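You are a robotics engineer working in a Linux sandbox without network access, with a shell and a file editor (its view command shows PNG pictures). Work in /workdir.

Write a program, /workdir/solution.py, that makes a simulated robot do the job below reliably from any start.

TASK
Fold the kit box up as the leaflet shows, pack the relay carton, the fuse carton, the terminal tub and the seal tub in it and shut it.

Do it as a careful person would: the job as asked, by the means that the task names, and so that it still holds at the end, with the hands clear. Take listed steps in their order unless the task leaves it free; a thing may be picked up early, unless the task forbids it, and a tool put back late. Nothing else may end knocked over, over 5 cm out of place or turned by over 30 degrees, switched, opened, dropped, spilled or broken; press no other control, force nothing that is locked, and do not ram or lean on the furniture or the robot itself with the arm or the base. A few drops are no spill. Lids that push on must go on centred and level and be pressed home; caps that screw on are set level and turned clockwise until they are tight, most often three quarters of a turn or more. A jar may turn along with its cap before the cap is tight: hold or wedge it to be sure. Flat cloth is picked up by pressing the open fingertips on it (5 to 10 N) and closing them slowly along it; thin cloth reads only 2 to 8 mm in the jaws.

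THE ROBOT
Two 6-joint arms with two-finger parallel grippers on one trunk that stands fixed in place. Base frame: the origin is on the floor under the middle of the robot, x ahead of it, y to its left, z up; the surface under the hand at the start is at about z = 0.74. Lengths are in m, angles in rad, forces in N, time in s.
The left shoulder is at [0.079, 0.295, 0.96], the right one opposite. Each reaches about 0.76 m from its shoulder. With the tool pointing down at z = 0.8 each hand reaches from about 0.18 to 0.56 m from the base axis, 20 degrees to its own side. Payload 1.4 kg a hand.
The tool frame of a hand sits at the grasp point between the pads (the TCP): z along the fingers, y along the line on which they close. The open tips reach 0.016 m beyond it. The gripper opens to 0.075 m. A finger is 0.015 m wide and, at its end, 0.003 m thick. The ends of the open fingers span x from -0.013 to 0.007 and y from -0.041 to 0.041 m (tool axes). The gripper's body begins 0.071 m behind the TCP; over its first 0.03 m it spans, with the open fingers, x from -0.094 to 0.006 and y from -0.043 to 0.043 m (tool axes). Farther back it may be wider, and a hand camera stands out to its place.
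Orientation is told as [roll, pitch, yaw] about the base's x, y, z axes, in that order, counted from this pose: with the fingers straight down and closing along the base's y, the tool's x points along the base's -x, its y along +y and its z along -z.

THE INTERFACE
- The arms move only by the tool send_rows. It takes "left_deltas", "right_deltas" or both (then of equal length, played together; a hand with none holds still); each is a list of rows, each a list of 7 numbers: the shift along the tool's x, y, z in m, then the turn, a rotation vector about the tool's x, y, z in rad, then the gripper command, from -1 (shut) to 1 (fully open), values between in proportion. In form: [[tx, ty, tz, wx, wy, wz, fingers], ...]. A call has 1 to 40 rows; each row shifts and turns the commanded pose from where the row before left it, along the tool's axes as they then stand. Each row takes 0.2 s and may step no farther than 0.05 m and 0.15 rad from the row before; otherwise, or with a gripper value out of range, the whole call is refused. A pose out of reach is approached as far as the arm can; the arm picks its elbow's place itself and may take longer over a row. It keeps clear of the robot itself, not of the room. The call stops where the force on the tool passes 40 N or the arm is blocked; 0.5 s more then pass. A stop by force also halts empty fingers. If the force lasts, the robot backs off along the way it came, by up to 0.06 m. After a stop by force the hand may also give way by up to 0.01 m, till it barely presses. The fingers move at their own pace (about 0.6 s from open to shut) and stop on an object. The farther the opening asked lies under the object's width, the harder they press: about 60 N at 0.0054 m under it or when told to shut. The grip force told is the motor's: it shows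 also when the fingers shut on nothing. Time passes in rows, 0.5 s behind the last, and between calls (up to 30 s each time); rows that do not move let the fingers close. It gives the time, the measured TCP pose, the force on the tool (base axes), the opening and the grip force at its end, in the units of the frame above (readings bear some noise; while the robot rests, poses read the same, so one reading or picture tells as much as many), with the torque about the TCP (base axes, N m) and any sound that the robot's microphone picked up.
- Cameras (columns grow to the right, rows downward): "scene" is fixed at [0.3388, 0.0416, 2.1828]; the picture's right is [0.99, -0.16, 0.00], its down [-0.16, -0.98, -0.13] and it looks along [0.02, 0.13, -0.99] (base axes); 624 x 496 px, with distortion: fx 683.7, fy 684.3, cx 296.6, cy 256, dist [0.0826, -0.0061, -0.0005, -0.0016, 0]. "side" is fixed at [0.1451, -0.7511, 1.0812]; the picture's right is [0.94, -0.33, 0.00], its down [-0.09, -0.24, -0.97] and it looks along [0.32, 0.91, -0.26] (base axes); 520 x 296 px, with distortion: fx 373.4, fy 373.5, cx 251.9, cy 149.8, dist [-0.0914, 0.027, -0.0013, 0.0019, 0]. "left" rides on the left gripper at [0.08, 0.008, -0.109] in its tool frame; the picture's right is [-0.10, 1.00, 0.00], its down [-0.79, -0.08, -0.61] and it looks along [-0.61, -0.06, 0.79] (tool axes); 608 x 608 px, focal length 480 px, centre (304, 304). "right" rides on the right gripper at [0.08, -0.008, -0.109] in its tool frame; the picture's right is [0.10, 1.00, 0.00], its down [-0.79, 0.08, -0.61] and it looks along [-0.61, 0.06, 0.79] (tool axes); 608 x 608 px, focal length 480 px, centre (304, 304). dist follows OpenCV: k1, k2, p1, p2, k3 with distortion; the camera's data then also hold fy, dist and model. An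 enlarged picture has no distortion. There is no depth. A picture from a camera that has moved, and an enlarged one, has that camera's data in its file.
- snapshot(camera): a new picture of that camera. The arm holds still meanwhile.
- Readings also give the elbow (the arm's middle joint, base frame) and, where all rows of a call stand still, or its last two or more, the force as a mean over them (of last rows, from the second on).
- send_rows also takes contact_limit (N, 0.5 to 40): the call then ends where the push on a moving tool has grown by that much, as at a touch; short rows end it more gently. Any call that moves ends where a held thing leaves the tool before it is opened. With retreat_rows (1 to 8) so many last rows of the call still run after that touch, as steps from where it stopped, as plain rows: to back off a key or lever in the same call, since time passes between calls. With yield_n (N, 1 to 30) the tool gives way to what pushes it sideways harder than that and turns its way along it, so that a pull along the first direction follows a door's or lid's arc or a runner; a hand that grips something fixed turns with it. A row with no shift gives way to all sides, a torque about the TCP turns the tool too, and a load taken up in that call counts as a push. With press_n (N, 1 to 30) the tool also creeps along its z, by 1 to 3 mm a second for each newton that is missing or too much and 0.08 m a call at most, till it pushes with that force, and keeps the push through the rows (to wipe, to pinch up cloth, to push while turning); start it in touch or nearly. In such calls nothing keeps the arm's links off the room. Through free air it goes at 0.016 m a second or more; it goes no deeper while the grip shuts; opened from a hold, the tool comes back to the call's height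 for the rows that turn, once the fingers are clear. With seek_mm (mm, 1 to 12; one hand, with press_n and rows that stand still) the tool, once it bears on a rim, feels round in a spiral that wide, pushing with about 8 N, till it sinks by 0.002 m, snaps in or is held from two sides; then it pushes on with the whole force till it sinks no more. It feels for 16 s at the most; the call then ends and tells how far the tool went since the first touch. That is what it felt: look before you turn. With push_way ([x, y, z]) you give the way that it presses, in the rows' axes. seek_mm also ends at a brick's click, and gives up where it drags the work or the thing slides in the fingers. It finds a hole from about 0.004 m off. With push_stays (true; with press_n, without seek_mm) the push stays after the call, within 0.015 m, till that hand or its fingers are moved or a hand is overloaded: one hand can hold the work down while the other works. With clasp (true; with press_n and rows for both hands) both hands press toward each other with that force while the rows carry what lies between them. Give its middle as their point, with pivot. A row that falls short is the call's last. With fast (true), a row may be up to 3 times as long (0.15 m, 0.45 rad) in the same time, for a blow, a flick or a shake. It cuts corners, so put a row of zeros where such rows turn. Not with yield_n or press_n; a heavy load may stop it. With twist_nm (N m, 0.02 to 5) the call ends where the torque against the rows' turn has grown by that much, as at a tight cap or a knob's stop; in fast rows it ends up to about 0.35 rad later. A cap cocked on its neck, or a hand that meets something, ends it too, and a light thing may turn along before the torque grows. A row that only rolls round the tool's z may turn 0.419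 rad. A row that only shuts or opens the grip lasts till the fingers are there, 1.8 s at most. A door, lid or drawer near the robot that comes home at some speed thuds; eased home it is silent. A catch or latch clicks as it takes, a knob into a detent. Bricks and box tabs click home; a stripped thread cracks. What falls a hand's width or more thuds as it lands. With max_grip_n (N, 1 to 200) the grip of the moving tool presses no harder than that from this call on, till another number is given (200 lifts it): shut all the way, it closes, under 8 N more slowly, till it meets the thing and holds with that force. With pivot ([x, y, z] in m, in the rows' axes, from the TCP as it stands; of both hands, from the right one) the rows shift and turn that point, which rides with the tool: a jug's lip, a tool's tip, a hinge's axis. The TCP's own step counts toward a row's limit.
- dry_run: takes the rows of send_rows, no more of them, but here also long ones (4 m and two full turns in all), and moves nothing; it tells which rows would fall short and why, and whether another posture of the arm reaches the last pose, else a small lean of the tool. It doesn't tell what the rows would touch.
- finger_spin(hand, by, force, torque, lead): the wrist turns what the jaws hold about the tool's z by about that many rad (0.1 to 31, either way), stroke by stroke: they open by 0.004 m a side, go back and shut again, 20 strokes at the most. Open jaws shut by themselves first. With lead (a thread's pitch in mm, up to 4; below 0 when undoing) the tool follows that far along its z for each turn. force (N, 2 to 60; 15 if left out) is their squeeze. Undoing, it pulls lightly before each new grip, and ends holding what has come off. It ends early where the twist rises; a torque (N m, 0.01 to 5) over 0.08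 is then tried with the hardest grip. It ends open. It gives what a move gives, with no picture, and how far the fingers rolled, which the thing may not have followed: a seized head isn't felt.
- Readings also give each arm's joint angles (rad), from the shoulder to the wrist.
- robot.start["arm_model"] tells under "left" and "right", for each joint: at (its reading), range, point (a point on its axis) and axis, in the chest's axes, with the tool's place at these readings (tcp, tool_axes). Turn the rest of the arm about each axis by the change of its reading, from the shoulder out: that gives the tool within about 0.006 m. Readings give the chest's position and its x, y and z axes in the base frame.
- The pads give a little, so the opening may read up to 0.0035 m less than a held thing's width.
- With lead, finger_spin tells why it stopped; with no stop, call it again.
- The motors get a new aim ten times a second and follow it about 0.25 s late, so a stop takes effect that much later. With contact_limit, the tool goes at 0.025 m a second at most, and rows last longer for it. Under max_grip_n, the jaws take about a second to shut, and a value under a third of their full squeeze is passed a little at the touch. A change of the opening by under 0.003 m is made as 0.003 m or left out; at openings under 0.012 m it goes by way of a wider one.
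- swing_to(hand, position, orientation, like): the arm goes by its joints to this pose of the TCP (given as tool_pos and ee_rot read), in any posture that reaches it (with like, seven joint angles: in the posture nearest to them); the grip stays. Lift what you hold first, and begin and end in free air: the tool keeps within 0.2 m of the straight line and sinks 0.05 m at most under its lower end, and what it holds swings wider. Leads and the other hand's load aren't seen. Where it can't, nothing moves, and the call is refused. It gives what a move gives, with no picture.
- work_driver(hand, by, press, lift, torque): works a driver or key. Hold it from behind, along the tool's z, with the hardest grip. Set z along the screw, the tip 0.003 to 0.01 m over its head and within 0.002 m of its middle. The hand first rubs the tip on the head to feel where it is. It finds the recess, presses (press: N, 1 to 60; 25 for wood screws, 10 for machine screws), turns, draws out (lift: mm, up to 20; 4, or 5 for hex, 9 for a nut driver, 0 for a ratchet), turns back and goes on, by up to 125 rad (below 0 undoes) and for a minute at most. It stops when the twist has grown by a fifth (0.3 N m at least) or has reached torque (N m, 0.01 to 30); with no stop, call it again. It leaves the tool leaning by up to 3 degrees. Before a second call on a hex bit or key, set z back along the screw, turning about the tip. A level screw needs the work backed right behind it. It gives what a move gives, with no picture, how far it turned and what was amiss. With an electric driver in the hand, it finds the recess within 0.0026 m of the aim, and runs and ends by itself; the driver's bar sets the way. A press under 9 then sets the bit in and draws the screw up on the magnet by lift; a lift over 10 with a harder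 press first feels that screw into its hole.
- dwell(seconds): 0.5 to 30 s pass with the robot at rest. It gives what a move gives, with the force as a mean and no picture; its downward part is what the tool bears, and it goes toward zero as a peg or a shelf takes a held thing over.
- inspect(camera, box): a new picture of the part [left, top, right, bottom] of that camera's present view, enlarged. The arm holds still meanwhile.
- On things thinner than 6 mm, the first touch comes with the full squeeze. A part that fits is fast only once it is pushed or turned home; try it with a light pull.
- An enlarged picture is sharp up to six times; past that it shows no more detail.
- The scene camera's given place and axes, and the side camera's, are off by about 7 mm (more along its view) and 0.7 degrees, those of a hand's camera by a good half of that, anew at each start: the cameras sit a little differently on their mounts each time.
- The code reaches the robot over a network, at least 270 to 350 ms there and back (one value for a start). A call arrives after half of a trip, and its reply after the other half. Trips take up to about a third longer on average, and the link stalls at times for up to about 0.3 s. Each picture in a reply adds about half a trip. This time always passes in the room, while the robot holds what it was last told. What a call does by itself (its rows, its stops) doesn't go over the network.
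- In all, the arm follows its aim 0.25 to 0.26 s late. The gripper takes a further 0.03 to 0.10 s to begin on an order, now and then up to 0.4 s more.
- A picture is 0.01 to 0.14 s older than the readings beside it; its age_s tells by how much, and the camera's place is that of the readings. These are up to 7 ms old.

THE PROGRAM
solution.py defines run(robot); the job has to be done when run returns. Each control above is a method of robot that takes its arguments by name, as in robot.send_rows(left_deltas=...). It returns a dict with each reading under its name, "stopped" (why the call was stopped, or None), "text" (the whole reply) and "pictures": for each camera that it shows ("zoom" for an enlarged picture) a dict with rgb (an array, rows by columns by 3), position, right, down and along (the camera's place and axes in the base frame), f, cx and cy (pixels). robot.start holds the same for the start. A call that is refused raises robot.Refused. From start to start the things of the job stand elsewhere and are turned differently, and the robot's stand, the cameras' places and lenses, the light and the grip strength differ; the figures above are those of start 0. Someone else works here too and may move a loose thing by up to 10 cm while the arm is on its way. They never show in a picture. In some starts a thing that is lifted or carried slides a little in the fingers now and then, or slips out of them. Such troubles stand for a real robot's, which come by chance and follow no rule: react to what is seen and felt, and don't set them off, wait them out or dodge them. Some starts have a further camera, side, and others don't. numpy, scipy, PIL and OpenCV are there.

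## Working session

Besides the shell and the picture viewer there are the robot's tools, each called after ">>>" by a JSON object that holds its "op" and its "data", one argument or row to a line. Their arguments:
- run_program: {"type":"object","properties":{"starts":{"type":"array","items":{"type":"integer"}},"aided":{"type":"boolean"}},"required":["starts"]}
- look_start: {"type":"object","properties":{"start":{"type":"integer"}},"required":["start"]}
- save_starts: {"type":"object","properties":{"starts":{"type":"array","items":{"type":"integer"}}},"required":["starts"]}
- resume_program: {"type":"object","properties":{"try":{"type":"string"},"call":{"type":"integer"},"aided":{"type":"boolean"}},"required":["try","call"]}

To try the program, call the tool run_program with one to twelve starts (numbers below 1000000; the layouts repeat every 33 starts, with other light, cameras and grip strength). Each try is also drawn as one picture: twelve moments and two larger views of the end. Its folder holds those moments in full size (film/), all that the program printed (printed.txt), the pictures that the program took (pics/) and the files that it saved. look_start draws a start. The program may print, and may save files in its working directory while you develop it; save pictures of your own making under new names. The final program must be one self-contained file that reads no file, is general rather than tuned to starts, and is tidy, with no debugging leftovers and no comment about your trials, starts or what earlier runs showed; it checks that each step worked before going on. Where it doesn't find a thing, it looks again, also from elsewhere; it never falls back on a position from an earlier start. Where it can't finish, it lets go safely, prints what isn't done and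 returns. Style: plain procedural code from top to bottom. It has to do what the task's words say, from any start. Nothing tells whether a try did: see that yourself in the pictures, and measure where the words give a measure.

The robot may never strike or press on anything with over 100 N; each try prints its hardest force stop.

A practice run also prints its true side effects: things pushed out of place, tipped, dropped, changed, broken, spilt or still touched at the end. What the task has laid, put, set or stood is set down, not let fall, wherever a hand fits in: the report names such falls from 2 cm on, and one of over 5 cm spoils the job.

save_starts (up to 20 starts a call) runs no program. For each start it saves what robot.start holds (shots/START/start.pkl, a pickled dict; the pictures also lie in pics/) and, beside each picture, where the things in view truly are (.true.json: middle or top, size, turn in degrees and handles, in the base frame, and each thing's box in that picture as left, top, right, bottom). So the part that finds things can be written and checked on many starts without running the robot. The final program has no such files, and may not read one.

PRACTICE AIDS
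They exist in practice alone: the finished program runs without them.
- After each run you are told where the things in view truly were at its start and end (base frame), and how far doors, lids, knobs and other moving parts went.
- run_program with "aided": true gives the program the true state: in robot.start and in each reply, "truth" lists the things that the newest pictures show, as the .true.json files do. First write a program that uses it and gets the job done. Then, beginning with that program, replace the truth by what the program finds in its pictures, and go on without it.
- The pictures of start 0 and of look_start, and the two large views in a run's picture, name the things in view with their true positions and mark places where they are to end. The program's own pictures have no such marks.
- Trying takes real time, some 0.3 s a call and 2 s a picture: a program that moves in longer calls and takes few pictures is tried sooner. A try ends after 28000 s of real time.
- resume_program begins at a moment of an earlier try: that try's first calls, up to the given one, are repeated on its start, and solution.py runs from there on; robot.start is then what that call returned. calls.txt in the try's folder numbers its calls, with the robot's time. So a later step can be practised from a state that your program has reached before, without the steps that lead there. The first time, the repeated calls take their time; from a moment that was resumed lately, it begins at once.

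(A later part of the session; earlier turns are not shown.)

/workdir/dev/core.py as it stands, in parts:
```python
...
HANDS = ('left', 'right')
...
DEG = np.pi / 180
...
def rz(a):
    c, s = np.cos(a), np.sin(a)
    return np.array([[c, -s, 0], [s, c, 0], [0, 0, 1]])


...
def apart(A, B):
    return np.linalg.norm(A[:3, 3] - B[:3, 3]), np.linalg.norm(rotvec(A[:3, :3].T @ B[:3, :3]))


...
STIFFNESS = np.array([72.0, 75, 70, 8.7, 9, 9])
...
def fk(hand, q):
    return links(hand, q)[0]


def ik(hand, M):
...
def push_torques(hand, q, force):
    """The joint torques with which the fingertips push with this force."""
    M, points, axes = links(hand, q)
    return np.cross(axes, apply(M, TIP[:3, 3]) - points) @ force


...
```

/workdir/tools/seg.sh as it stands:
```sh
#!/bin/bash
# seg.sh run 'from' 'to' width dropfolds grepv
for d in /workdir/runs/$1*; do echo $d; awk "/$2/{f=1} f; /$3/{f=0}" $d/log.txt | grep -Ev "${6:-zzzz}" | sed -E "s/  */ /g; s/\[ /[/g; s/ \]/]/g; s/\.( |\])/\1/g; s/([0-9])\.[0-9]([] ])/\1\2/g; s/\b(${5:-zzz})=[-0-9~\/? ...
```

```bash
cd /workdir; sed -i 's#for d in /workdir/runs/$1\*; do#for d in $(ls -d /workdir/runs/$1 2>/dev/null || ls -d /workdir/runs/$1*); do#' tools/seg.sh; tools/seg.sh 070_start1 'BEGIN raising the right' 'LOST' 200 zzz 'TEXT' | head -32; tools/seg.sh 070_start13 'carry 12 of 24' 'BEGIN' 170 zzz 'TEXT|ITEM|travel' | head -70
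```

```text
/workdir/runs/070_start1
[146] BEGIN raising the right wall | (381 -122 742 y-101 t0) t274 real 295
[147] hold_floor L[-34 -1 17] e[-0 -1 -1] F[-1 0 2] w0 | (381 -122 742 y-101 t0)
[148] look left True fit 0.84 n419 r5 c0 [-0 1 0] box [376 -128] -100 (381 -122 742 y-101 t0) 
[149] hold_floor L[-37 -7 -4] e[-3 -7 -7] F[2 4 24] w0 | (381 -122 741 y-101 t0)
[150] prise_side R[120 -3 10] e[1 -3 -0] F[0 1 2] w36 | (381 -122 741 y-101 t0)
[151] look right True fit 0.88 n382 r6 c0 [0 0 0] box [376 -128] -100 (381 -122 741 y-101 t0) 
[152] prise_side R[106 -3 3] e[-4 -3 1] F[15 -3 6] w37 | (381 -122 741 y-101 t0)
[153] prise_side R[105 -3 14] e[-5 -3 -2] F[13 -1 -4] w37 | rside=14 (381 -122 741 y-101 t0)
[154] prise_side R[104 -2 17] e[-6 -2 -2] F[14 -1 -3] w37 | rside=18 (381 -122 741 y-101 t0)
[155] prise_side R[102 -3 22] e[-8 -3 -0] F[12 0 -2] w37 | rside=26 (381 -122 741 y-101 t0)
[156] prise_side R[123 -2 11] e[-0 -2 0] F[-1 1 2] w36 | rside=8 (381 -122 741 y-101 t0)
[157] push_side R[108 -2 9] e[-4 -2 2] F[7 -2 5] w36 | rside=8 (381 -122 741 y-101 t0)
[158] push_side R[44 -1 23] e[3 -1 2] F[6 -1 10] w36 | rside=138 rfe=-7 rbe=-7 (381 -121 741 y-101 t0)
[159] wait | rside=142 rfe=-15 rbe=-15 (381 -121 741 y-100 t0) t326 real 371
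[160] push_side R[93 -0 73] e[3 -0 -1] F[0 -1 -2] w36 | rside=84 rfe=-2 rbe=-2 (381 -121 741 y-100 t0)
[161] lift_hand L[-32 -1 83] e[1 -1 -1] F[-1 0 -3] w0 | rside=84 rfe=-2 rbe=-2 (381 -121 742 y-100 t0)
[162] travel L[-170 -2 81] e[-0 -2 -3] F[1 1 -1] w0 | rside=84 rfe=-2 rbe=-2 (381 -121 742 y-100 t0)
[163] lift_hand R[92 -0 84] e[1 -0 -1] F[2 0 -2] w36 | rside=84 rfe=-2 rbe=-2 (381 -121 742 y-100 t0)
[164] travel R[172 0 84] e[2 0 -0] F[-1 4 -1] w0 | rside=84 rfe=-2 rbe=-2 (381 -121 742 y-100 t0)
[165] look scene True fit 0.93 n625 r19 c0 box [376 -127] -100 (381 -121 742 y-100 t0) rside=87/84 rfe=-2/-2 rbe=-3/-2
[165] BEGIN raising the left wall | rside=84 rfe=-2 rbe=-2 (381 -121 742 y-100 t0) t337 real 384
[166] hold_floor R[35 -2 16] e[1 -2 -1] F[0 0 2] w0 | rside=84 rfe=-2 rbe=-2 (381 -121 742 y-100 t0)
[167] look right True fit 0.86 n595 r5 c0 [0 -0 -1] box [376 -126] -100 (381 -121 742 y-100 t0) rside=87/84 rfe=-2/-2 rbe=-3/-2
[168] hold_floor R[36 -4 0] e[2 -4 -2] F[0 0 23] w0 | rside=84 rfe=-2 rbe=-2 (381 -121 741 y-100 t0)
[169] prise_side L[-119 -1 9] e[0 -1 -1] F[-1 1 1] w36 | rside=84 rfe=-2 rbe=-2 (381 -121 741 y-100 t0)
[170] look left True fit 0.92 n358 r6 c0 [0 -0 1] box [376 -126] -100 (381 -121 741 y-100 t0) rside=87/84 rfe=-2/-2 rbe=-3/-2
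[171] prise_side L[-105 -3 2] e[5 -3 0] F[-16 -4 6] w37 | rside=84 rfe=-2 rbe=-2 (381 -121 741 y-100 t0)
[172] STOPPED stopped in row 4 (left hand): the arm was blocked (hand on something outside); the commanded pose is now the measured one
[172] LOST | rside=84 lside=1 rfe=-2 rbe=-2 (381 -121 742 y-100 t0) t352 real 405
/workdir/runs/070_start13
[110] carry 12 of 24 {'left': ((50, 267.3), 90), 'right': ((-48, -159.2), -90)} {'left': (np.int64(12), 28), 'right': (np.int64(19), 0)} | (466 -166 741 y33 t0) t188 real
[112] look left True fit 0.94 n265 r10 c0 [-1 -1 0] box [465 -152] 33 (466 -166 741 y33 t0) 
[114] look right True fit 0.93 n385 r8 c0 [-0 1 0] box [465 -152] 33 (466 -166 741 y33 t0) 
[115] carry_blank L[47 264 6] e[-1 7 0] F[0 3 10] w36 R[-48 -148 2] e[-0 -0 0] F[-4 2 6] w36 | (466 -166 741 y33 t0)
[116] carry_blank L[44 253 6] e[-4 4 1] F[-1 9 6] w37 R[-46 -134 3] e[1 6 1] F[2 -7 2] w37 | (464 -161 742 y33 t0)
[117] carry_blank L[44 253 10] e[-4 3 -4] F[1 5 -3] w37 R[-45 -134 10] e[2 6 -1] F[0 -5 -2] w37 | lid=2 (464 -161 744 y33 t1)
[118] carry_blank L[43 248 14] e[-6 -0 -1] F[-4 3 0] w36 R[-45 -139 12] e[2 1 0] F[3 -4 -2] w37 | front=1 lid=2 (437 -136 744 y-27 t2)
[120] settle L[50 246 15] e[0 -3 -0] F[-5 3 1] w36 R[-48 -139 13] e[-0 1 0] F[2 -2 -2] w37 | front=1 lid=2 (437 -137 744 y-29 t2)
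[121] carry_blank L[48 255 9] e[-0 -4 2] F[-4 -2 1] w36 R[-48 -151 4] e[-0 -0 0] F[2 2 -2] w36 | (435 -137 742 y-29 t0)
[122] carry_blank L[47 259 44] e[-2 -2 -6] F[11 2 -2] w36 R[-47 -151 48] e[0 1 0] F[-2 0 -2] w36 | (435 -137 742 y-29 t0)
[125] look scene True fit 0.89 n662 r20 c0 box [438 -124] -28 (435 -137 742 y-29 t0) 
[130] look scene True fit 0.90 n661 r18 c0 box [439 -124] -28 (435 -137 742 y-29 t0) 
[130] carry 13 of 13 {'left': ((-129.3, 45), 180), 'right': ((129.3, 45), 0)} {'left': (np.int64(13), 14), 'right': (np.int64(13), 28)} | lbe=1 (435 -137 742 y-29 t0) t23
[132] look left True fit 0.87 n296 r5 c0 [0 -1 -0] box [439 -124] -28 (435 -137 742 y-29 t0) 
[134] look right True fit 0.90 n305 r5 c0 [0 -1 -1] box [439 -124] -28 (435 -137 742 y-29 t0) 
[135] carry_blank L[-123 46 4] e[-5 1 0] F[-4 1 6] w35 R[116 41 5] e[-2 -2 -0] F[2 0 7] w36 | rbe=1 lbe=1 (435 -137 742 y-29 t0)
[136] carry_blank L[-105 46 5] e[5 2 1] F[-12 1 4] w36 R[111 39 4] e[0 -4 -0] F[14 3 3] w37 | rbe=1 lbe=1 (439 -139 742 y-29 t0)
[137] carry_blank L[-109 48 7] e[1 3 -6] F[-5 0 -3] w36 R[107 38 9] e[-4 -5 -5] F[7 -1 -1] w37 | rbe=1 lbe=1 (435 -136 745 y-30 t1)
[138] carry_blank L[-70 47 27] e[41 2 13] F[-2 -6 1] w35 R[72 44 25] e[-39 0 10] F[0 2 -2] w36 | rbe=1 lbe=1 (422 -130 742 y-32 t0)
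[139] settle L[-111 45 16] e[0 0 2] F[-1 -4 2] w35 R[109 43 15] e[-2 -0 0] F[-1 0 0] w36 | rbe=1 lbe=1 (422 -130 742 y-32 t0)
[140] carry_blank L[-111 48 9] e[10 4 3] F[3 5 0] w35 R[116 45 8] e[-5 1 1] F[-2 3 -1] w36 | rbe=1 lbe=1 (422 -130 742 y-32 t0)
[141] carry_blank L[-123 42 47] e[-0 -2 -1] F[0 -2 -2] w35 R[122 41 49] e[-1 -3 -0] F[0 -1 -2] w36 | rbe=1 lbe=1 (422 -130 742 y-32 t0)
[144] look scene False fit 0.06 n657 r40 c55068 box [435 -35] -93 (422 -130 742 y-32 t0) 
[146] look scene True fit 0.90 n655 r40 c0 box [424 -118] -31 (422 -130 742 y-32 t0) 
[151] look scene True fit 0.92 n657 r18 c0 box [424 -118] -31 (422 -130 742 y-32 t0) 
[151] carry 12 of 12 {'left': ((-129.3, 45), 180), 'right': ((129.3, 45), 0)} {'left': (np.int64(12), 14), 'right': (np.int64(12), 28)} | lbe=1 (422 -130 742 y-32 t0) t26
[153] look left True fit 0.88 n305 r5 c0 [0 -0 -0] box [424 -118] -31 (422 -130 742 y-32 t0) 
[155] look right True fit 0.91 n307 r5 c0 [0 -0 -0] box [424 -118] -31 (422 -130 742 y-32 t0) 
[156] carry_blank L[-123 45 4] e[-4 0 0] F[-4 0 7] w36 R[115 40 5] e[-3 -3 -0] F[4 1 8] w36 | rbe=1 lbe=1 (422 -130 742 y-32 t0)
[157] carry_blank L[-61 44 19] e[49 -0 15] F[-1 1 2] w36 R[98 38 5] e[-12 -6 0] F[7 1 4] w36 | rbe=1 lbe=1 (413 -124 742 y-32 t0)
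[158] carry_blank L[-53 42 35] e[57 -2 21] F[1 -1 -2] w36 R[59 35 9] e[-52 -9 -5] F[0 0 -2] w36 | rbe=1 lbe=1 (376 -100 742 y-33 t0)
[159] carry_blank L[-69 46 25] e[41 1 11] F[-1 -3 1] w36 R[72 45 26] e[-39 1 10] F[0 3 -1] w36 | rbe=1 lbe=1 (370 -98 742 y-34 t0)
[160] settle L[-111 46 15] e[0 2 1] F[-1 -3 2] w36 R[109 42 15] e[-2 -2 -0] F[-1 1 1] w36 | rbe=1 lbe=1 (370 -98 742 y-34 t0)
[161] carry_blank L[-110 48 10] e[11 3 4] F[2 4 0] w36 R[114 45 9] e[-7 1 1] F[-1 2 -1] w36 | rbe=1 lbe=1 (370 -97 742 y-34 t0)
[162] carry_blank L[-126 42 44] e[-2 -2 -4] F[1 0 -2] w36 R[120 42 50] e[-3 -2 0] F[-2 2 -2] w36 | rbe=1 lbe=1 (370 -97 742 y-34 t0)
[165] look scene False fit 0.04 n661 r40 c59957 box [435 -35] -93 (370 -97 742 y-34 t0) 
[167] look scene True fit 0.91 n648 r40 c0 box [371 -85] -34 (370 -97 742 y-34 t0) 
[172] aside fuse carton Grasp(hand='left', turn=180, tilt=0, roll=0) to [0 0 0] | lbe=1 (370 -97 742 y-34 t0) t314 real 382
[175] pick L[-176 359 2] e[-1 0 -1] F[-1 -1 2] w56 | lbe=1 (370 -97 742 y-34 t0)
[176] settle L[-176 359 2] e[-0 0 -1] F[-3 -2 1] w56 | lbe=1 (370 -97 742 y-34 t0)
[178] wait | lbe=1 (370 -97 742 y-34 t0) t334 real 394
[179] pick L[-178 357 19] e[-2 -1 -4] F[-1 0 -2] w31 | lbe=1 (370 -97 742 y-34 t0)
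[181] put L[-166 435 4] e[-1 1 0] F[1 0 3] w31 | lbe=1 (370 -97 742 y-34 t0)
[183] put L[-168 435 68] e[-3 1 -5] F[0 0 -3] w40 | (370 -97 742 y-34 t0)
[189] look scene True fit 0.91 n649 r18 c0 box [371 -85] -34 (370 -97 742 y-34 t0) 
[189] carry 12 of 12 {'left': ((-129.3, 45), 180), 'right': ((129.3, 45), 0)} {'left': (np.int64(12), 14), 'right': (np.int64(12), 14)} | lbe=1 (370 -97 742 y-34 t0) t347
[191] look left True fit 0.89 n304 r5 c0 [-0 -0 -0] box [371 -85] -34 (370 -97 742 y-34 t0) 
[193] look right True fit 0.93 n311 r5 c0 [0 -0 -0] box [371 -85] -34 (370 -97 742 y-34 t0) 
[194] carry_blank L[-123 48 3] e[-5 3 -0] F[-4 0 7] w36 R[115 41 3] e[-2 -2 -0] F[2 1 7] w36 | rbe=1 lbe=1 (370 -97 742 y-34 t0)
[195] carry_blank L[-105 45 5] e[5 0 1] F[-11 1 7] w37 R[112 40 3] e[0 -4 -0] F[8 0 2] w37 | rbe=1 lbe=1 (374 -99 742 y-34 t0)
[196] carry_blank L[-107 46 12] e[3 1 -1] F[-6 -1 -2] w37 R[109 38 8] e[-2 -5 -5] F[7 -1 -2] w37 | rbe=1 lbe=1 (371 -98 748 y-34 t1)
[197] carry_blank L[-70 46 25] e[41 1 11] F[-3 -8 1] w36 R[74 44 22] e[-37 -0 8] F[0 3 -1] w36 | rbe=1 lbe=1 (365 -91 742 y-36 t0)
[198] settle L[-112 47 13] e[-1 2 -0] F[-1 -4 1] w36 R[110 45 13] e[-0 0 -0] F[-1 1 0] w36 | rbe=1 lbe=1 (365 -91 742 y-36 t0)
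[199] carry_blank L[-109 49 10] e[11 5 4] F[3 4 0] w36 R[119 45 4] e[-2 0 -1] F[-1 3 -1] w36 | rbe=1 lbe=1 (366 -90 742 y-36 t0)
[200] carry_blank L[-125 42 43] e[-1 -2 -5] F[0 0 -2] w36 R[122 43 46] e[-0 -1 -2] F[-1 0 -2] w36 | rbe=1 lbe=1 (366 -90 742 y-36 t0)
[203] look scene False fit 0.04 n652 r40 c61340 box [435 -35] -93 (366 -90 742 y-36 t0) 
[205] look scene True fit 0.91 n643 r40 c0 box [364 -78] -36 (366 -90 742 y-36 t0) 
[210] look scene True fit 0.91 n645 r18 c0 box [365 -78] -36 (366 -90 742 y-36 t0) 
[210] carry 11 of 11 {'left': ((-129.3, 45), 180), 'right': ((129.3, 45), 0)} {'left': (np.int64(11), 14), 'right': (np.int64(11), 14)} | lbe=1 (366 -90 742 y-36 t0) t385
[212] look left True fit 0.90 n304 r5 c0 [0 -0 0] box [365 -78] -36 (366 -90 742 y-36 t0) 
[214] look right True fit 0.91 n315 r5 c0 [0 0 0] box [365 -78] -36 (366 -90 742 y-36 t0) 
[215] carry_blank L[-124 47 4] e[-6 2 0] F[-4 2 8] w36 R[116 41 3] e[-1 -3 -0] F[2 2 8] w36 | rbe=1 lbe=1 (366 -90 742 y-36 t0)
[216] carry_blank L[-106 45 5] e[5 0 1] F[-10 -1 3] w36 R[111 40 3] e[0 -4 -0] F[10 2 1] w37 | rbe=1 lbe=1 (369 -92 742 y-36 t0)
[217] carry_blank L[-107 46 13] e[3 1 -0] F[-8 0 -1] w36 R[109 38 11] e[-1 -6 -2] F[7 -1 -2] w37 | rbe=1 lbe=1 (367 -91 749 y-37 t0)
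[218] carry_blank L[-111 42 12] e[0 -2 -1] F[-7 -5 1] w36 R[108 40 11] e[-2 -3 -2] F[6 5 -2] w36 | rbe=1 lbe=1 (435 -46 749 y-93 t1)
[219] settle L[-109 42 12] e[1 -2 -1] F[-6 -4 1] w36 R[109 42 13] e[-2 -2 -0] F[4 3 -1] w36 | rbe=1 lbe=1 (436 -47 750 y-92 t2)
[220] carry_blank L[-116 44 6] e[4 -0 0] F[3 5 -2] w36 R[118 42 4] e[-3 -2 -1] F[-2 4 -3] w36 | rbe=1 lbe=1 (434 -48 742 y-93 t0)
[221] carry_blank L[-125 42 45] e[-1 -2 -3] F[2 4 -3] w36 R[122 43 47] e[-0 -1 -1] F[-1 0 -2] w36 | rbe=1 lbe=1 (434 -48 742 y-93 t0)
[224] look scene True fit 0.84 n614 r20 c0 box [432 -37] -93 (434 -48 742 y-93 t0) 
```

```bash
cd /workdir; grep -H "blocked" runs/*/log.txt | cut -c1-140 | head -20; cat > /tmp/lagd.py <<'E'
import sys,pickle,numpy as np
sys.path.insert(0,'/workdir/dev')
from core import *
np.set_printoptions(precision=3,suppress=True,linewidth=200)
def load(r):
    f=open('/workdir/runs/%s/lag.pkl'%r,'rb'); L=[]
    while 1:
        try: L.append(pickle.load(f))
        except EOFError: return L
for r,a,b in [('070_start1',151,156),('070_start1',170,173),('070_start4',150,157),('070_start15',143,150)]:
    for n,aim,q,rep in load(r):
        if a<=n<=b:
            h='left' if a!=151 else 'right'
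            d=apart(aim[h],fk(h,q[h])); print(r,n,'%.1f'%rep['clock'],'%.0fmm %.2frad'%(d[0]*1000,d[1]),(aim[h]-fk(h,q[h]))[:3,3],ik(h,aim[h])-q[h],q[h])
E
python /tmp/lagd.py; sed -n 171,173p runs/070_start1/calls.txt | cut -c1-400
```

```text
runs/040_start24/log.txt:[170] STOPPED stopped in row 14 (right hand): the arm was blocked; the commanded pose is now the measured one
runs/040_start24/log.txt:[170] TEXT ['stops so far: 1', 'stopped in row 14 (right hand): the arm was blocked; the commanded pose is now the 
runs/047_start24/log.txt:[219] STOPPED stopped in row 5 (right hand): the arm was blocked (hand on something outside); the commanded pose is
runs/047_start24/log.txt:[219] TEXT ['stops so far: 1', 'stopped in row 5 (right hand): the arm was blocked (hand on something outside); the
runs/068_start1/log.txt:[181] STOPPED stopped in row 4 (left hand): the arm was blocked (hand on something outside); the commanded pose is n
runs/068_start1/log.txt:[181] TEXT ['stops so far: 1', 'stopped in row 4 (left hand): the arm was blocked (hand on something outside); the c
runs/070_start1/log.txt:[172] STOPPED stopped in row 4 (left hand): the arm was blocked (hand on something outside); the commanded pose is n
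runs/070_start1/log.txt:[192] STOPPED stopped in row 4 (left hand): the arm was blocked (hand on something outside); the commanded pose is n
runs/070_start1/log.txt:[212] STOPPED stopped in row 4 (left hand): the arm was blocked (hand on something outside); the commanded pose is n
070_start1 152 285.6 64mm 0.24rad [0.028 0.057 0.009] [ 0.055  0.019 -0.029 -0.138 -0.193  0.058] [ 0.152  0.534  0.545 -1.182 -0.094  0.356]
070_start1 153 287.4 77mm 0.29rad [0.034 0.063 0.031] [ 0.054 -0.034 -0.041 -0.108 -0.221  0.061] [ 0.153  0.498  0.537 -1.144 -0.097  0.355]
070_start1 154 288.5 76mm 0.29rad [0.033 0.062 0.031] [ 0.052 -0.034 -0.041 -0.106 -0.22   0.059] [ 0.155  0.489  0.535 -1.135 -0.099  0.355]
070_start1 155 289.7 74mm 0.28rad [0.033 0.06  0.028] [ 0.047 -0.027 -0.04  -0.112 -0.22   0.059] [ 0.161  0.475  0.531 -1.119 -0.099  0.356]
070_start1 156 293.0 6mm 0.02rad [-0.003 -0.001 -0.005] [-0.002  0.019  0.001 -0.002  0.001 -0.006] [ 0.107  0.495  0.563 -1.16  -0.076  0.306]
070_start1 171 349.3 77mm 0.27rad [-0.011 -0.075  0.012] [-0.067  0.017 -0.023 -0.185  0.177 -0.054] [-0.711  0.977 -0.312 -0.826  0.092 -0.612]
070_start1 172 351.5 113mm 0.38rad [-0.007 -0.096  0.058] [-0.067 -0.057 -0.046 -0.181  0.249 -0.073] [-0.709  0.973 -0.315 -0.792  0.057 -0.596]
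070_start1 173 352.8 6mm 0.03rad [0.002 0.003 0.005] [-0.003 -0.012 -0.005  0.017 -0.025  0.011] [-0.708  0.972 -0.318 -0.803  0.073 -0.601]
070_start4 151 316.2 77mm 0.25rad [-0.016 -0.075  0.003] [-0.072  0.022 -0.021 -0.17   0.187 -0.055] [-0.69   1.097 -0.53  -0.617  0.095 -0.463]
070_start4 152 317.9 96mm 0.31rad [-0.014 -0.084  0.043] [-0.073 -0.054 -0.023 -0.143  0.219 -0.057] [-0.688  1.097 -0.552 -0.591  0.098 -0.46 ]
070_start4 153 319.1 94mm 0.31rad [-0.013 -0.082  0.042] [-0.069 -0.053 -0.023 -0.144  0.219 -0.051] [-0.688  1.092 -0.555 -0.583  0.098 -0.46 ]
070_start4 154 320.2 94mm 0.31rad [-0.013 -0.082  0.044] [-0.068 -0.052 -0.029 -0.135  0.218 -0.05 ] [-0.688  1.087 -0.553 -0.583  0.099 -0.461]
070_start4 155 321.4 94mm 0.31rad [-0.013 -0.082  0.044] [-0.068 -0.054 -0.027 -0.135  0.218 -0.053] [-0.69   1.084 -0.558 -0.575  0.099 -0.46 ]
070_start4 156 322.6 91mm 0.30rad [-0.014 -0.08   0.04 ] [-0.066 -0.043 -0.033 -0.132  0.218 -0.05 ] [-0.694  1.069 -0.556 -0.57   0.099 -0.461]
070_start4 157 326.0 7mm 0.01rad [-0.003  0.003 -0.005] [ 0.003  0.006  0.013 -0.005  0.002  0.004] [-0.66   1.065 -0.489 -0.611  0.082 -0.426]
070_start15 144 273.9 77mm 0.25rad [-0.013 -0.075  0.006] [-0.072  0.026 -0.031 -0.162  0.184 -0.059] [-0.656  1.05  -0.436 -0.683  0.114 -0.517]
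070_start15 145 275.5 95mm 0.31rad [-0.01  -0.084  0.043] [-0.071 -0.047 -0.029 -0.146  0.219 -0.06 ] [-0.656  1.046 -0.462 -0.649  0.116 -0.517]
070_start15 146 276.5 94mm 0.31rad [-0.011 -0.083  0.042] [-0.07  -0.046 -0.026 -0.149  0.22  -0.061] [-0.657  1.041 -0.468 -0.638  0.116 -0.516]
070_start15 147 277.5 94mm 0.31rad [-0.01  -0.083  0.043] [-0.07  -0.043 -0.036 -0.139  0.218 -0.058] [-0.658  1.033 -0.462 -0.64   0.117 -0.517]
070_start15 148 278.5 91mm 0.30rad [-0.011 -0.081  0.04 ] [-0.067 -0.038 -0.033 -0.14   0.221 -0.06 ] [-0.661  1.025 -0.467 -0.63   0.115 -0.517]
070_start15 149 279.5 81mm 0.28rad [-0.009 -0.074  0.031] [-0.059 -0.024 -0.025 -0.149  0.205 -0.053] [-0.669  1.006 -0.48  -0.614  0.125 -0.523]
070_start15 150 282.7 10mm 0.01rad [-0.004  0.002 -0.008] [-0.     0.011  0.017 -0.015  0.004  0.004] [-0.622  1.019 -0.411 -0.662  0.1   -0.481]
171 349.3 s send_rows
172 351.5 s send_rows
173 352.8 s send_rows
```

```bash
cd /workdir; cat > /tmp/lagd2.py <<'E'
import sys,pickle,glob,numpy as np
sys.path.insert(0,'/workdir/dev')
from core import *
np.set_printoptions(precision=3,suppress=True,linewidth=200)
def load(p):
    f=open(p,'rb'); L=[]
    while 1:
        try: L.append(pickle.load(f))
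        except Exception: return L
R=[]
for p in sorted(glob.glob('/workdir/runs/0[3-7]*/lag.pkl')):
    r=p.split('/')[3]
    try: lg=open(p.replace('lag.pkl','log.txt')).read()
    except: continue
    for t in load(p):
        if len(t)!=4: continue
        n,aim,q,rep=t
        for h in HANDS:
            d=apart(aim[h],fk(h,q[h]))
            if d[0]>0.085: R.append((d[0],d[1],abs(ik(h,aim[h])-q[h]).max(),r,n,h,re.findall(r'\[%d\] STOPPED (.{0,60})'%n,lg)))
R.sort(reverse=True)
for x in R[:28]: print('%.3f %.2f %.3f'%x[:3],*x[3:])
E
python /tmp/lagd2.py
```

```text
0.299 1.70 1.928 068_start4 562 right []
0.277 1.91 2.467 068_start4 559 right []
0.242 1.98 2.308 068_start4 556 right []
0.235 1.87 2.628 068_start4 575 right []
0.233 1.86 2.612 068_start4 569 right []
0.232 1.87 2.630 068_start4 551 right []
0.231 1.31 1.410 068_start4 565 right []
0.231 1.31 1.409 068_start4 563 right []
0.226 1.30 1.392 068_start4 567 right []
0.195 2.00 1.963 068_start4 552 right []
0.185 1.13 0.588 068_start4 60 left ['stopped in row 6 (left hand): the held thing left the tool; ']
0.183 1.47 1.242 068_start4 560 left []
0.154 0.88 0.800 068_start4 564 right []
0.139 1.47 1.586 068_start4 558 left []
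0.139 1.47 1.586 068_start4 559 left []
0.138 1.49 1.256 068_start4 552 left []
0.136 0.42 0.217 064_start26 378 left []
0.136 0.42 0.218 064_start26 379 left []
0.136 0.42 0.218 064_start26 380 left []
0.136 0.42 0.217 064_start26 382 left []
0.136 0.42 0.217 064_start26 381 left []
0.133 1.48 1.238 068_start4 557 left []
0.133 1.48 1.241 068_start4 556 left []
0.133 1.48 1.241 068_start4 555 left []
0.133 1.48 1.242 068_start4 554 left []
0.129 0.40 0.211 068_start16 362 left []
0.129 0.41 0.217 064_start26 451 left []
0.129 0.41 0.217 064_start26 450 left []
```

```bash
cd /workdir; sed -i 's/for x in R\[:28\]/seen=set()\nR=[x for x in R if x[3]!="068_start4" and (x[3],x[5],round(x[0],2)) not in seen and not seen.add((x[3],x[5],round(x[0],2)))]\nfor x in R[:30]/' /tmp/lagd2.py; python /tmp/lagd2.py | cut -c1-120; grep -E "^\[37[6-8]\]" runs/064_start26/log.txt | cut -c1-160;  grep -E "^\[(169|170)\]" runs/040_start24/log.txt | cut -c1-200; grep -E "^\[(218|219)\]" runs/047_start24/log.txt | cut -c1-200
```

```text
0.136 0.42 0.217 064_start26 378 left []
0.129 0.40 0.211 068_start16 362 left []
0.129 0.41 0.217 064_start26 451 left []
0.128 0.41 0.221 068_start6 449 left []
0.128 0.40 0.202 070_start11 317 left []
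0.127 0.40 0.210 068_start9 327 left []
0.127 0.39 0.197 070_start4 300 left []
0.127 0.36 0.188 068_start1 158 left []
0.126 0.40 0.216 070_start9 317 left []
0.126 0.39 0.203 070_start15 292 left []
0.125 0.35 0.190 070_start1 150 left []
0.125 0.43 0.285 047_start24 219 right ['stopped in row 5 (right hand): the arm was blocked (hand on ']
0.125 0.35 0.190 070_start1 153 left []
0.123 0.38 0.189 070_start5 313 left []
0.123 0.39 0.206 068_start3 302 left []
0.121 0.39 0.212 070_start3 315 left []
0.121 0.39 0.217 068_start9 401 left []
0.121 0.39 0.206 070_start9 399 left []
0.120 0.39 0.204 070_start11 398 left []
0.119 0.37 0.186 070_start15 322 left []
0.119 0.37 0.188 068_start16 463 left []
0.119 0.38 0.204 045_start24 229 right []
0.118 0.36 0.171 070_start16 335 left []
0.117 0.37 0.196 070_start4 375 left []
0.117 0.31 0.214 046_start10 44 left []
0.117 0.38 0.199 068_start13 319 left []
0.115 0.36 0.175 070_start5 335 left []
0.115 0.30 0.188 070_start15 122 left []
0.115 0.36 0.181 070_start13 407 left []
0.114 0.39 0.268 070_start1 212 left ['stopped in row 4 (left hand): the arm was blocked (hand on s']
[376] raise_lid L[-87.4   5.2  70.2] e[-0.4  0.2  0.2] F[ 3  6 -2] w30 | lside=92 lfe=90 rbe=87 lbe=88 front=89 top=81 inner=98 rwing=2 (433 -36 749 y-93 t5)
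[377] hold_floor L[-33.2 -11.3  18.2] e[-1.2  0.7  0.2] F[ 0 -1  2] w1 | lside=92 rfe=90 lfe=90 rbe=87 lbe=88 front=89 top=81 inner=98 rwing=2 (433 -36 749 y-93
[378] hold_floor L[-33.9 -20.9  -0.8] e[-1.9 -8.9 -3.8] F[ 2  2 21] w0 | lside=92 rfe=90 lfe=90 rbe=87 lbe=88 front=89 top=81 inner=98 back=8 rwing=4 (434 -35 7
[169] look right True fit 0.73 n 225 0.1s jump [ 0.1 -0.1  0.1] box [388.2   4.1] -89.5 (395 6 741 y-90 t0) rside=89~0/89 lside=88~0/92 rfe=90~2/? lfe=90~2/? rbe=89~2/89 lbe=87~2/88 front=90~1/89 top=
[170] STOPPED stopped in row 14 (right hand): the arm was blocked; the commanded pose is now the measured one
[170] TEXT ['stops so far: 1', 'stopped in row 14 (right hand): the arm was blocked; the commanded pose is now the measured one']
[170] take_lid R[ 50.5 153.2 163.9] e F[ 0  0 -1] w16 | rside=89 lside=92 lbe=88 front=89 top=83 inner=96 back=46 rwing=2 (396 6 741 y-90 t0)
[218] peek   | rside=89 lside=92 rbe=90 front=89 top=83 inner=96 back=90 lid=36 rwing=64 lwing=54 (389 -2 741 y-95 t0)
[219] STOPPED stopped in row 5 (right hand): the arm was blocked (hand on something outside); the commanded pose is now the measured one
[219] TEXT ['stops so far: 1', 'stopped in row 5 (right hand): the arm was blocked (hand on something outside); the commanded pose is now the measured one']
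[219] run R[74.  55.  58.9] e F[0 2 1] w0 | lside=92 rbe=89 lbe=88 front=89 top=83 inner=96 back=55 lid=22 rwing=64 flap=79 (336 30 742 y-120 t0)
```

```bash
cd /workdir; sed -e 's/if d\[0\]>0.085/if d[0]>0.05/; s/R.sort(reverse=True)/R.sort(key=lambda x:-x[2])/; s/R\[:30\]/R[:12]/' /tmp/lagd2.py > /tmp/lagd3.py; python /tmp/lagd3.py | cut -c1-120; cat > /tmp/g.py <<'E'
import sys; sys.path.insert(0,'/workdir/dev')
from core import *
np.set_printoptions(precision=3,suppress=True)
for q,yaw in (([-0.711,0.977,-0.312,-0.826,0.092,-0.612],-100),([-0.69,1.097,-0.53,-0.617,0.095,-0.463],-103)):
    for f in ([13,0,-4],[13,0,0]): print(push_torques('left',np.array(q),rz(yaw*DEG)@f)/STIFFNESS)
E
python /tmp/g.py
```

```text
0.080 0.07 0.983 040_start24 170 right ['stopped in row 14 (right hand): the arm was blocked; the com']
0.086 0.05 0.418 068_start9 555 right []
0.125 0.43 0.285 047_start24 219 right ['stopped in row 5 (right hand): the arm was blocked (hand on ']
0.073 0.35 0.269 064_start0 328 left []
0.114 0.39 0.268 070_start1 212 left ['stopped in row 4 (left hand): the arm was blocked (hand on s']
0.114 0.39 0.259 068_start1 181 left ['stopped in row 4 (left hand): the arm was blocked (hand on s']
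0.084 0.28 0.248 068_start13 295 right []
0.082 0.28 0.242 070_start13 385 right []
0.075 0.27 0.241 070_start11 291 right []
0.079 0.25 0.239 046_start8 32 right []
0.077 0.24 0.237 046_start10 34 right []
0.074 0.25 0.237 068_start9 299 right []
[-0.069  0.005 -0.021 -0.193  0.199 -0.061]
[-0.069 -0.019 -0.034 -0.195  0.217 -0.064]
[-0.072  0.007 -0.016 -0.183  0.214 -0.062]
[-0.072 -0.017 -0.028 -0.17   0.231 -0.065]
```

```bash
cd /workdir; cat tools/plantest.py; cat tools/rehall.py; ls shots | tr '\n' ' '; ls view
```

```text
import sys; sys.path.insert(0,'/workdir/dev'); sys.path.insert(0,'/workdir/tools')
import fake
from fake import *
import fitpose, moves, items, time
from moves import *
F.verbose=False; F.gaps=False
msgs=[]; core.trace=lambda t:msgs.append(t)
def pz(B): return B[0,3],B[1,3],np.arctan2(B[1,0],B[0,0])/DEG
for s,L in fitpose.LAY.items():
    if len(sys.argv)>1 and str(s) not in sys.argv[1:]: continue
    b=L['things']['kit box']; setup(*b['centre'][:2],b['yaw']); S.stand,S.edge=L['stand'],L['edge']; out=[]
    for part,phs in (('sides',['sides']),('front',['front']),('lid',['rais']),('wings',['wings','shut'])):
        B=best_place(part); r=min(fitpose.room(p,*pz(B)) for p in phs); P=apply(B,np.vstack([fitpose.CLOUD[p] for p in phs]))
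        out.append('(%.0f %.0f %.0f) j%.2f s%.0f b%.0f'%(pz(B)[0]*1000,pz(B)[1]*1000,pz(B)[2],r,1000*min(fitpose.gap(S.stand,P),.099),1000*min(fitpose.body(P),.099)))
    B=best_place('sides'); st=[]; t=time.time()
    try:
        for k in range(8):
            if is_at(B): break
            F.rows=[]; carry_blank(way_to(B)); st.append(msgs[-1].split(' {')[0][6:].replace(' of ','/')+('s' if '129' in msgs[-1] else 'e')+'j%.2f'%min(r[1][0] for r in F.rows[2:]))
    except Unfinished: st.append('STUCK (%.2f %.2f %.0f)'%pz(box_place()))
    print(s,*out,*st,'%.0fs'%(time.time()-t))
import sys; sys.path.insert(0,'/workdir/dev')
from fake import *
import fake,main,moves,items
core.S.heard='click'
def loc(*a): pass
main.locate=moves.locate=loc; main.bring_to=lambda p:None
class H(str):
    def __contains__(s,k): return True
setup(*map(float,sys.argv[2:5])); S.stand=frame(p=(9,0,TABLE)); S.edge=0.2
for h in HANDS: S.goal[h]=step(h,(170,0,85),(-90,0,15))
_f=steps.follow
def f2(paths,*a,**k):
    S.heard='click'; _f(paths,*a,**k); name=sys._getframe(1).f_code.co_name; r=F.rows[-1]; F.rows[-1]=(name,*r[1:]); line(name+' '+'+'.join(h[0] for h in paths),*r[1:])
F.verbose=False; steps.follow=moves.follow=core.follow=f2
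def once(what,action,done,*d):
    print('--',what); action()
    for h in HANDS: stand_by(h)
main.attempt=once; main.best_place=lambda p:box_place()
exec(sys.argv[1])
0 1 10 11 12 13 14 15 16 17 18 19 2 20 21 22 23 24 25 26 27 28 29 3 30 31 32 33 34 4 5 6 7 8 9 a.jpg
a.png
b.png
grid.pkl
layouts.pkl
leaf.png
plans.png
pnp.pkl
rec.pkl
rect.png
sheet0.jpg
sheet1.jpg
sheet2.jpg
sheet3.jpg
```

```bash
cd /workdir; python - <<'E'
import sys; sys.path.insert(0,'dev'); sys.path.insert(0,'tools')
import fitpose,numpy as np
for s,L in fitpose.LAY.items():
    b=L['things']['kit box']; St=L['stand']
    print(s,'box %.0f %.0f y%.0f'%(b['centre'][0]*1000,b['centre'][1]*1000,b['yaw']),'edge %.0f'%(L['edge']*1000),'stand %.0f %.0f %.0f'%(St[0,3]*1000,St[1,3]*1000,np.degrees(np.arctan2(St[1,0],St[0,0]))),' '.join('(%.0f,%.0f)'%(t['centre'][0]*100,t['centre'][1]*100) for n,t in L['things'].items() if n.endswith(('carton','tub'))))
E
timeout 500 python tools/plantest.py 7 14 22 27 30 6 13 18 26 | cut -c1-260
```

```text
0 box 438 17 y-58 edge 252 stand 677 126 4 (48,28) (29,24) (33,-22) (60,-10)
1 box 365 -138 y-94 edge 212 stand 582 26 -14 (38,16) (42,10) (45,-34) (36,-31)
2 box 444 12 y-74 edge 320 stand 707 166 3 (41,28) (52,30) (36,-19) (53,-25)
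3 box 423 -36 y-80 edge 208 stand 657 144 -1 (47,20) (35,13) (44,-23) (31,-23)
4 box 365 -86 y-95 edge 260 stand 566 30 -11 (38,11) (39,24) (30,-30) (49,-38)
5 box 506 -106 y-107 edge 256 stand 653 -5 1 (56,18) (35,6) (31,-27) (37,-35)
6 box 479 -29 y4 edge 248 stand 663 124 9 (34,23) (48,32) (30,-26) (63,-22)
7 box 510 34 y63 edge 240 stand 562 193 -2 (41,40) (51,31) (54,-21) (36,-17)
8 box 429 -50 y-77 edge 288 stand 631 90 11 (41,20) (37,12) (42,-26) (57,-21)
9 box 389 -26 y170 edge 252 stand 614 12 -1 (49,20) (40,29) (49,-35) (30,-35)
10 box 446 -79 y-85 edge 256 stand 701 104 -3 (32,14) (38,14) (55,-31) (39,-28)
11 box 421 -98 y-110 edge 184 stand 576 51 -8 (32,10) (44,10) (49,-40) (31,-31)
12 box 395 -71 y-67 edge 260 stand 714 67 15 (47,17) (39,24) (59,-22) (33,-32)
13 box 466 -166 y33 edge 256 stand 725 43 15 (53,9) (44,22) (44,-40) (38,-43)
14 box 354 -181 y-135 edge 200 stand 427 -3 -9 (29,4) (31,26) (29,-40) (25,-34)
15 box 414 -96 y-93 edge 148 stand 555 45 10 (43,11) (31,10) (38,-30) (27,-45)
16 box 447 -102 y-82 edge 276 stand 619 42 -10 (56,12) (44,13) (39,-42) (46,-30)
17 box 509 -171 y-92 edge 288 stand 739 -34 3 (47,7) (34,3) (42,-35) (52,-50)
18 box 511 -34 y72 edge 312 stand 753 104 -1 (54,19) (50,27) (58,-36) (49,-26)
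19 box 405 -37 y-110 edge 260 stand 588 193 -11 (34,20) (48,20) (31,-24) (40,-24)
20 box 426 176 y-131 edge 240 stand 653 189 -6 (46,41) (32,40) (48,-13) (58,-9)
21 box 379 -38 y-118 edge 208 stand 576 2 -12 (50,13) (38,18) (27,-25) (40,-34)
22 box 318 -168 y-92 edge 172 stand 617 -39 18 (38,10) (23,5) (25,-42) (49,-40)
23 box 423 29 y-113 edge 224 stand 698 135 1 (25,20) (41,37) (44,-22) (31,-19)
24 box 393 37 y-81 edge 244 stand 629 196 -2 (57,24) (56,32) (36,-22) (44,-22)
25 box 471 41 y-94 edge 296 stand 687 158 3 (50,29) (42,23) (63,-20) (54,-16)
26 box 513 -129 y103 edge 356 stand 705 35 -6 (46,8) (60,24) (48,-43) (50,-37)
27 box 465 -220 y-90 edge 216 stand 653 -50 8 (46,20) (35,2) (41,-43) (27,-35)
28 box 297 -100 y-95 edge 196 stand 597 3 5 (51,18) (34,22) (38,-38) (43,-30)
29 box 449 27 y-107 edge 316 stand 645 153 -2 (46,20) (37,24) (33,-18) (54,-22)
30 box 370 -126 y-115 edge 192 stand 540 43 2 (41,10) (27,19) (33,-33) (35,-42)
31 box 449 -89 y-93 edge 316 stand 727 11 10 (55,17) (40,13) (50,-48) (48,-36)
32 box 481 -219 y-82 edge 252 stand 700 -42 15 (38,-2) (54,15) (32,-36) (32,-47)
6 (437 -25 -92) j0.26 s82 b77 (437 -25 -92) j0.58 s99 b25 (385 0 -92) j0.65 s99 b99 (385 0 -92) j0.32 s99 b42 10/18ej0.36 9/9sj0.41 1s
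7 (437 -25 -92) j0.26 s40 b77 (437 -25 -92) j0.58 s82 b25 (385 0 -92) j0.65 s99 b99 (385 0 -92) j0.32 s75 b42 7/29sj0.10 10/23ej0.54 14/14sj0.13 2s
13 (437 -25 -92) j0.26 s99 b77 (437 -25 -92) j0.58 s99 b25 (385 0 -92) j0.65 s99 b99 (385 0 -92) j0.32 s99 b42 12/23ej0.21 12/12sj0.24 1s
14 (354 -166 -106) j-0.54 s-22 b0 (431 -161 -98) j0.07 s-45 b15 (331 -146 -95) j0.51 s45 b56 (300 -100 -90) j-0.06 s47 b0 7/7sj0.64 0s
18 (437 -25 -92) j0.26 s99 b77 (437 -25 -92) j0.58 s99 b25 (387 0 -92) j0.65 s99 b99 (385 0 -92) j0.32 s99 b42 8/30sj-0.01 14/23ej0.02 10/10sj0.41 1s
22 (377 -131 -102) j-0.21 s63 b7 (431 -153 -98) j0.19 s85 b16 (349 -103 -95) j0.58 s99 b72 (359 -46 -94) j0.28 s57 b20 6/6sj0.69 0s
26 (436 -36 -93) j0.27 s99 b73 (436 -36 -93) j0.56 s99 b23 (431 -34 -94) j0.35 s99 b99 (426 0 -92) j-0.05 s99 b81 10/30sj0.11 11/21ej0.27 4/11ej0.31 8/8sj0.51 2s
27 (391 -99 -100) j0.23 s88 b23 (431 -161 -98) j0.07 s99 b15 (357 -86 -95) j0.60 s99 b81 (385 0 -92) j0.32 s99 b42 10/10sj0.20 0s
30 (387 -113 -101) j0.11 s15 b18 (435 -100 -95) j0.50 s51 b21 (361 -77 -95) j0.61 s99 b84 (385 0 -92) j0.32 s48 b42 4/4sj0.48 0s
```

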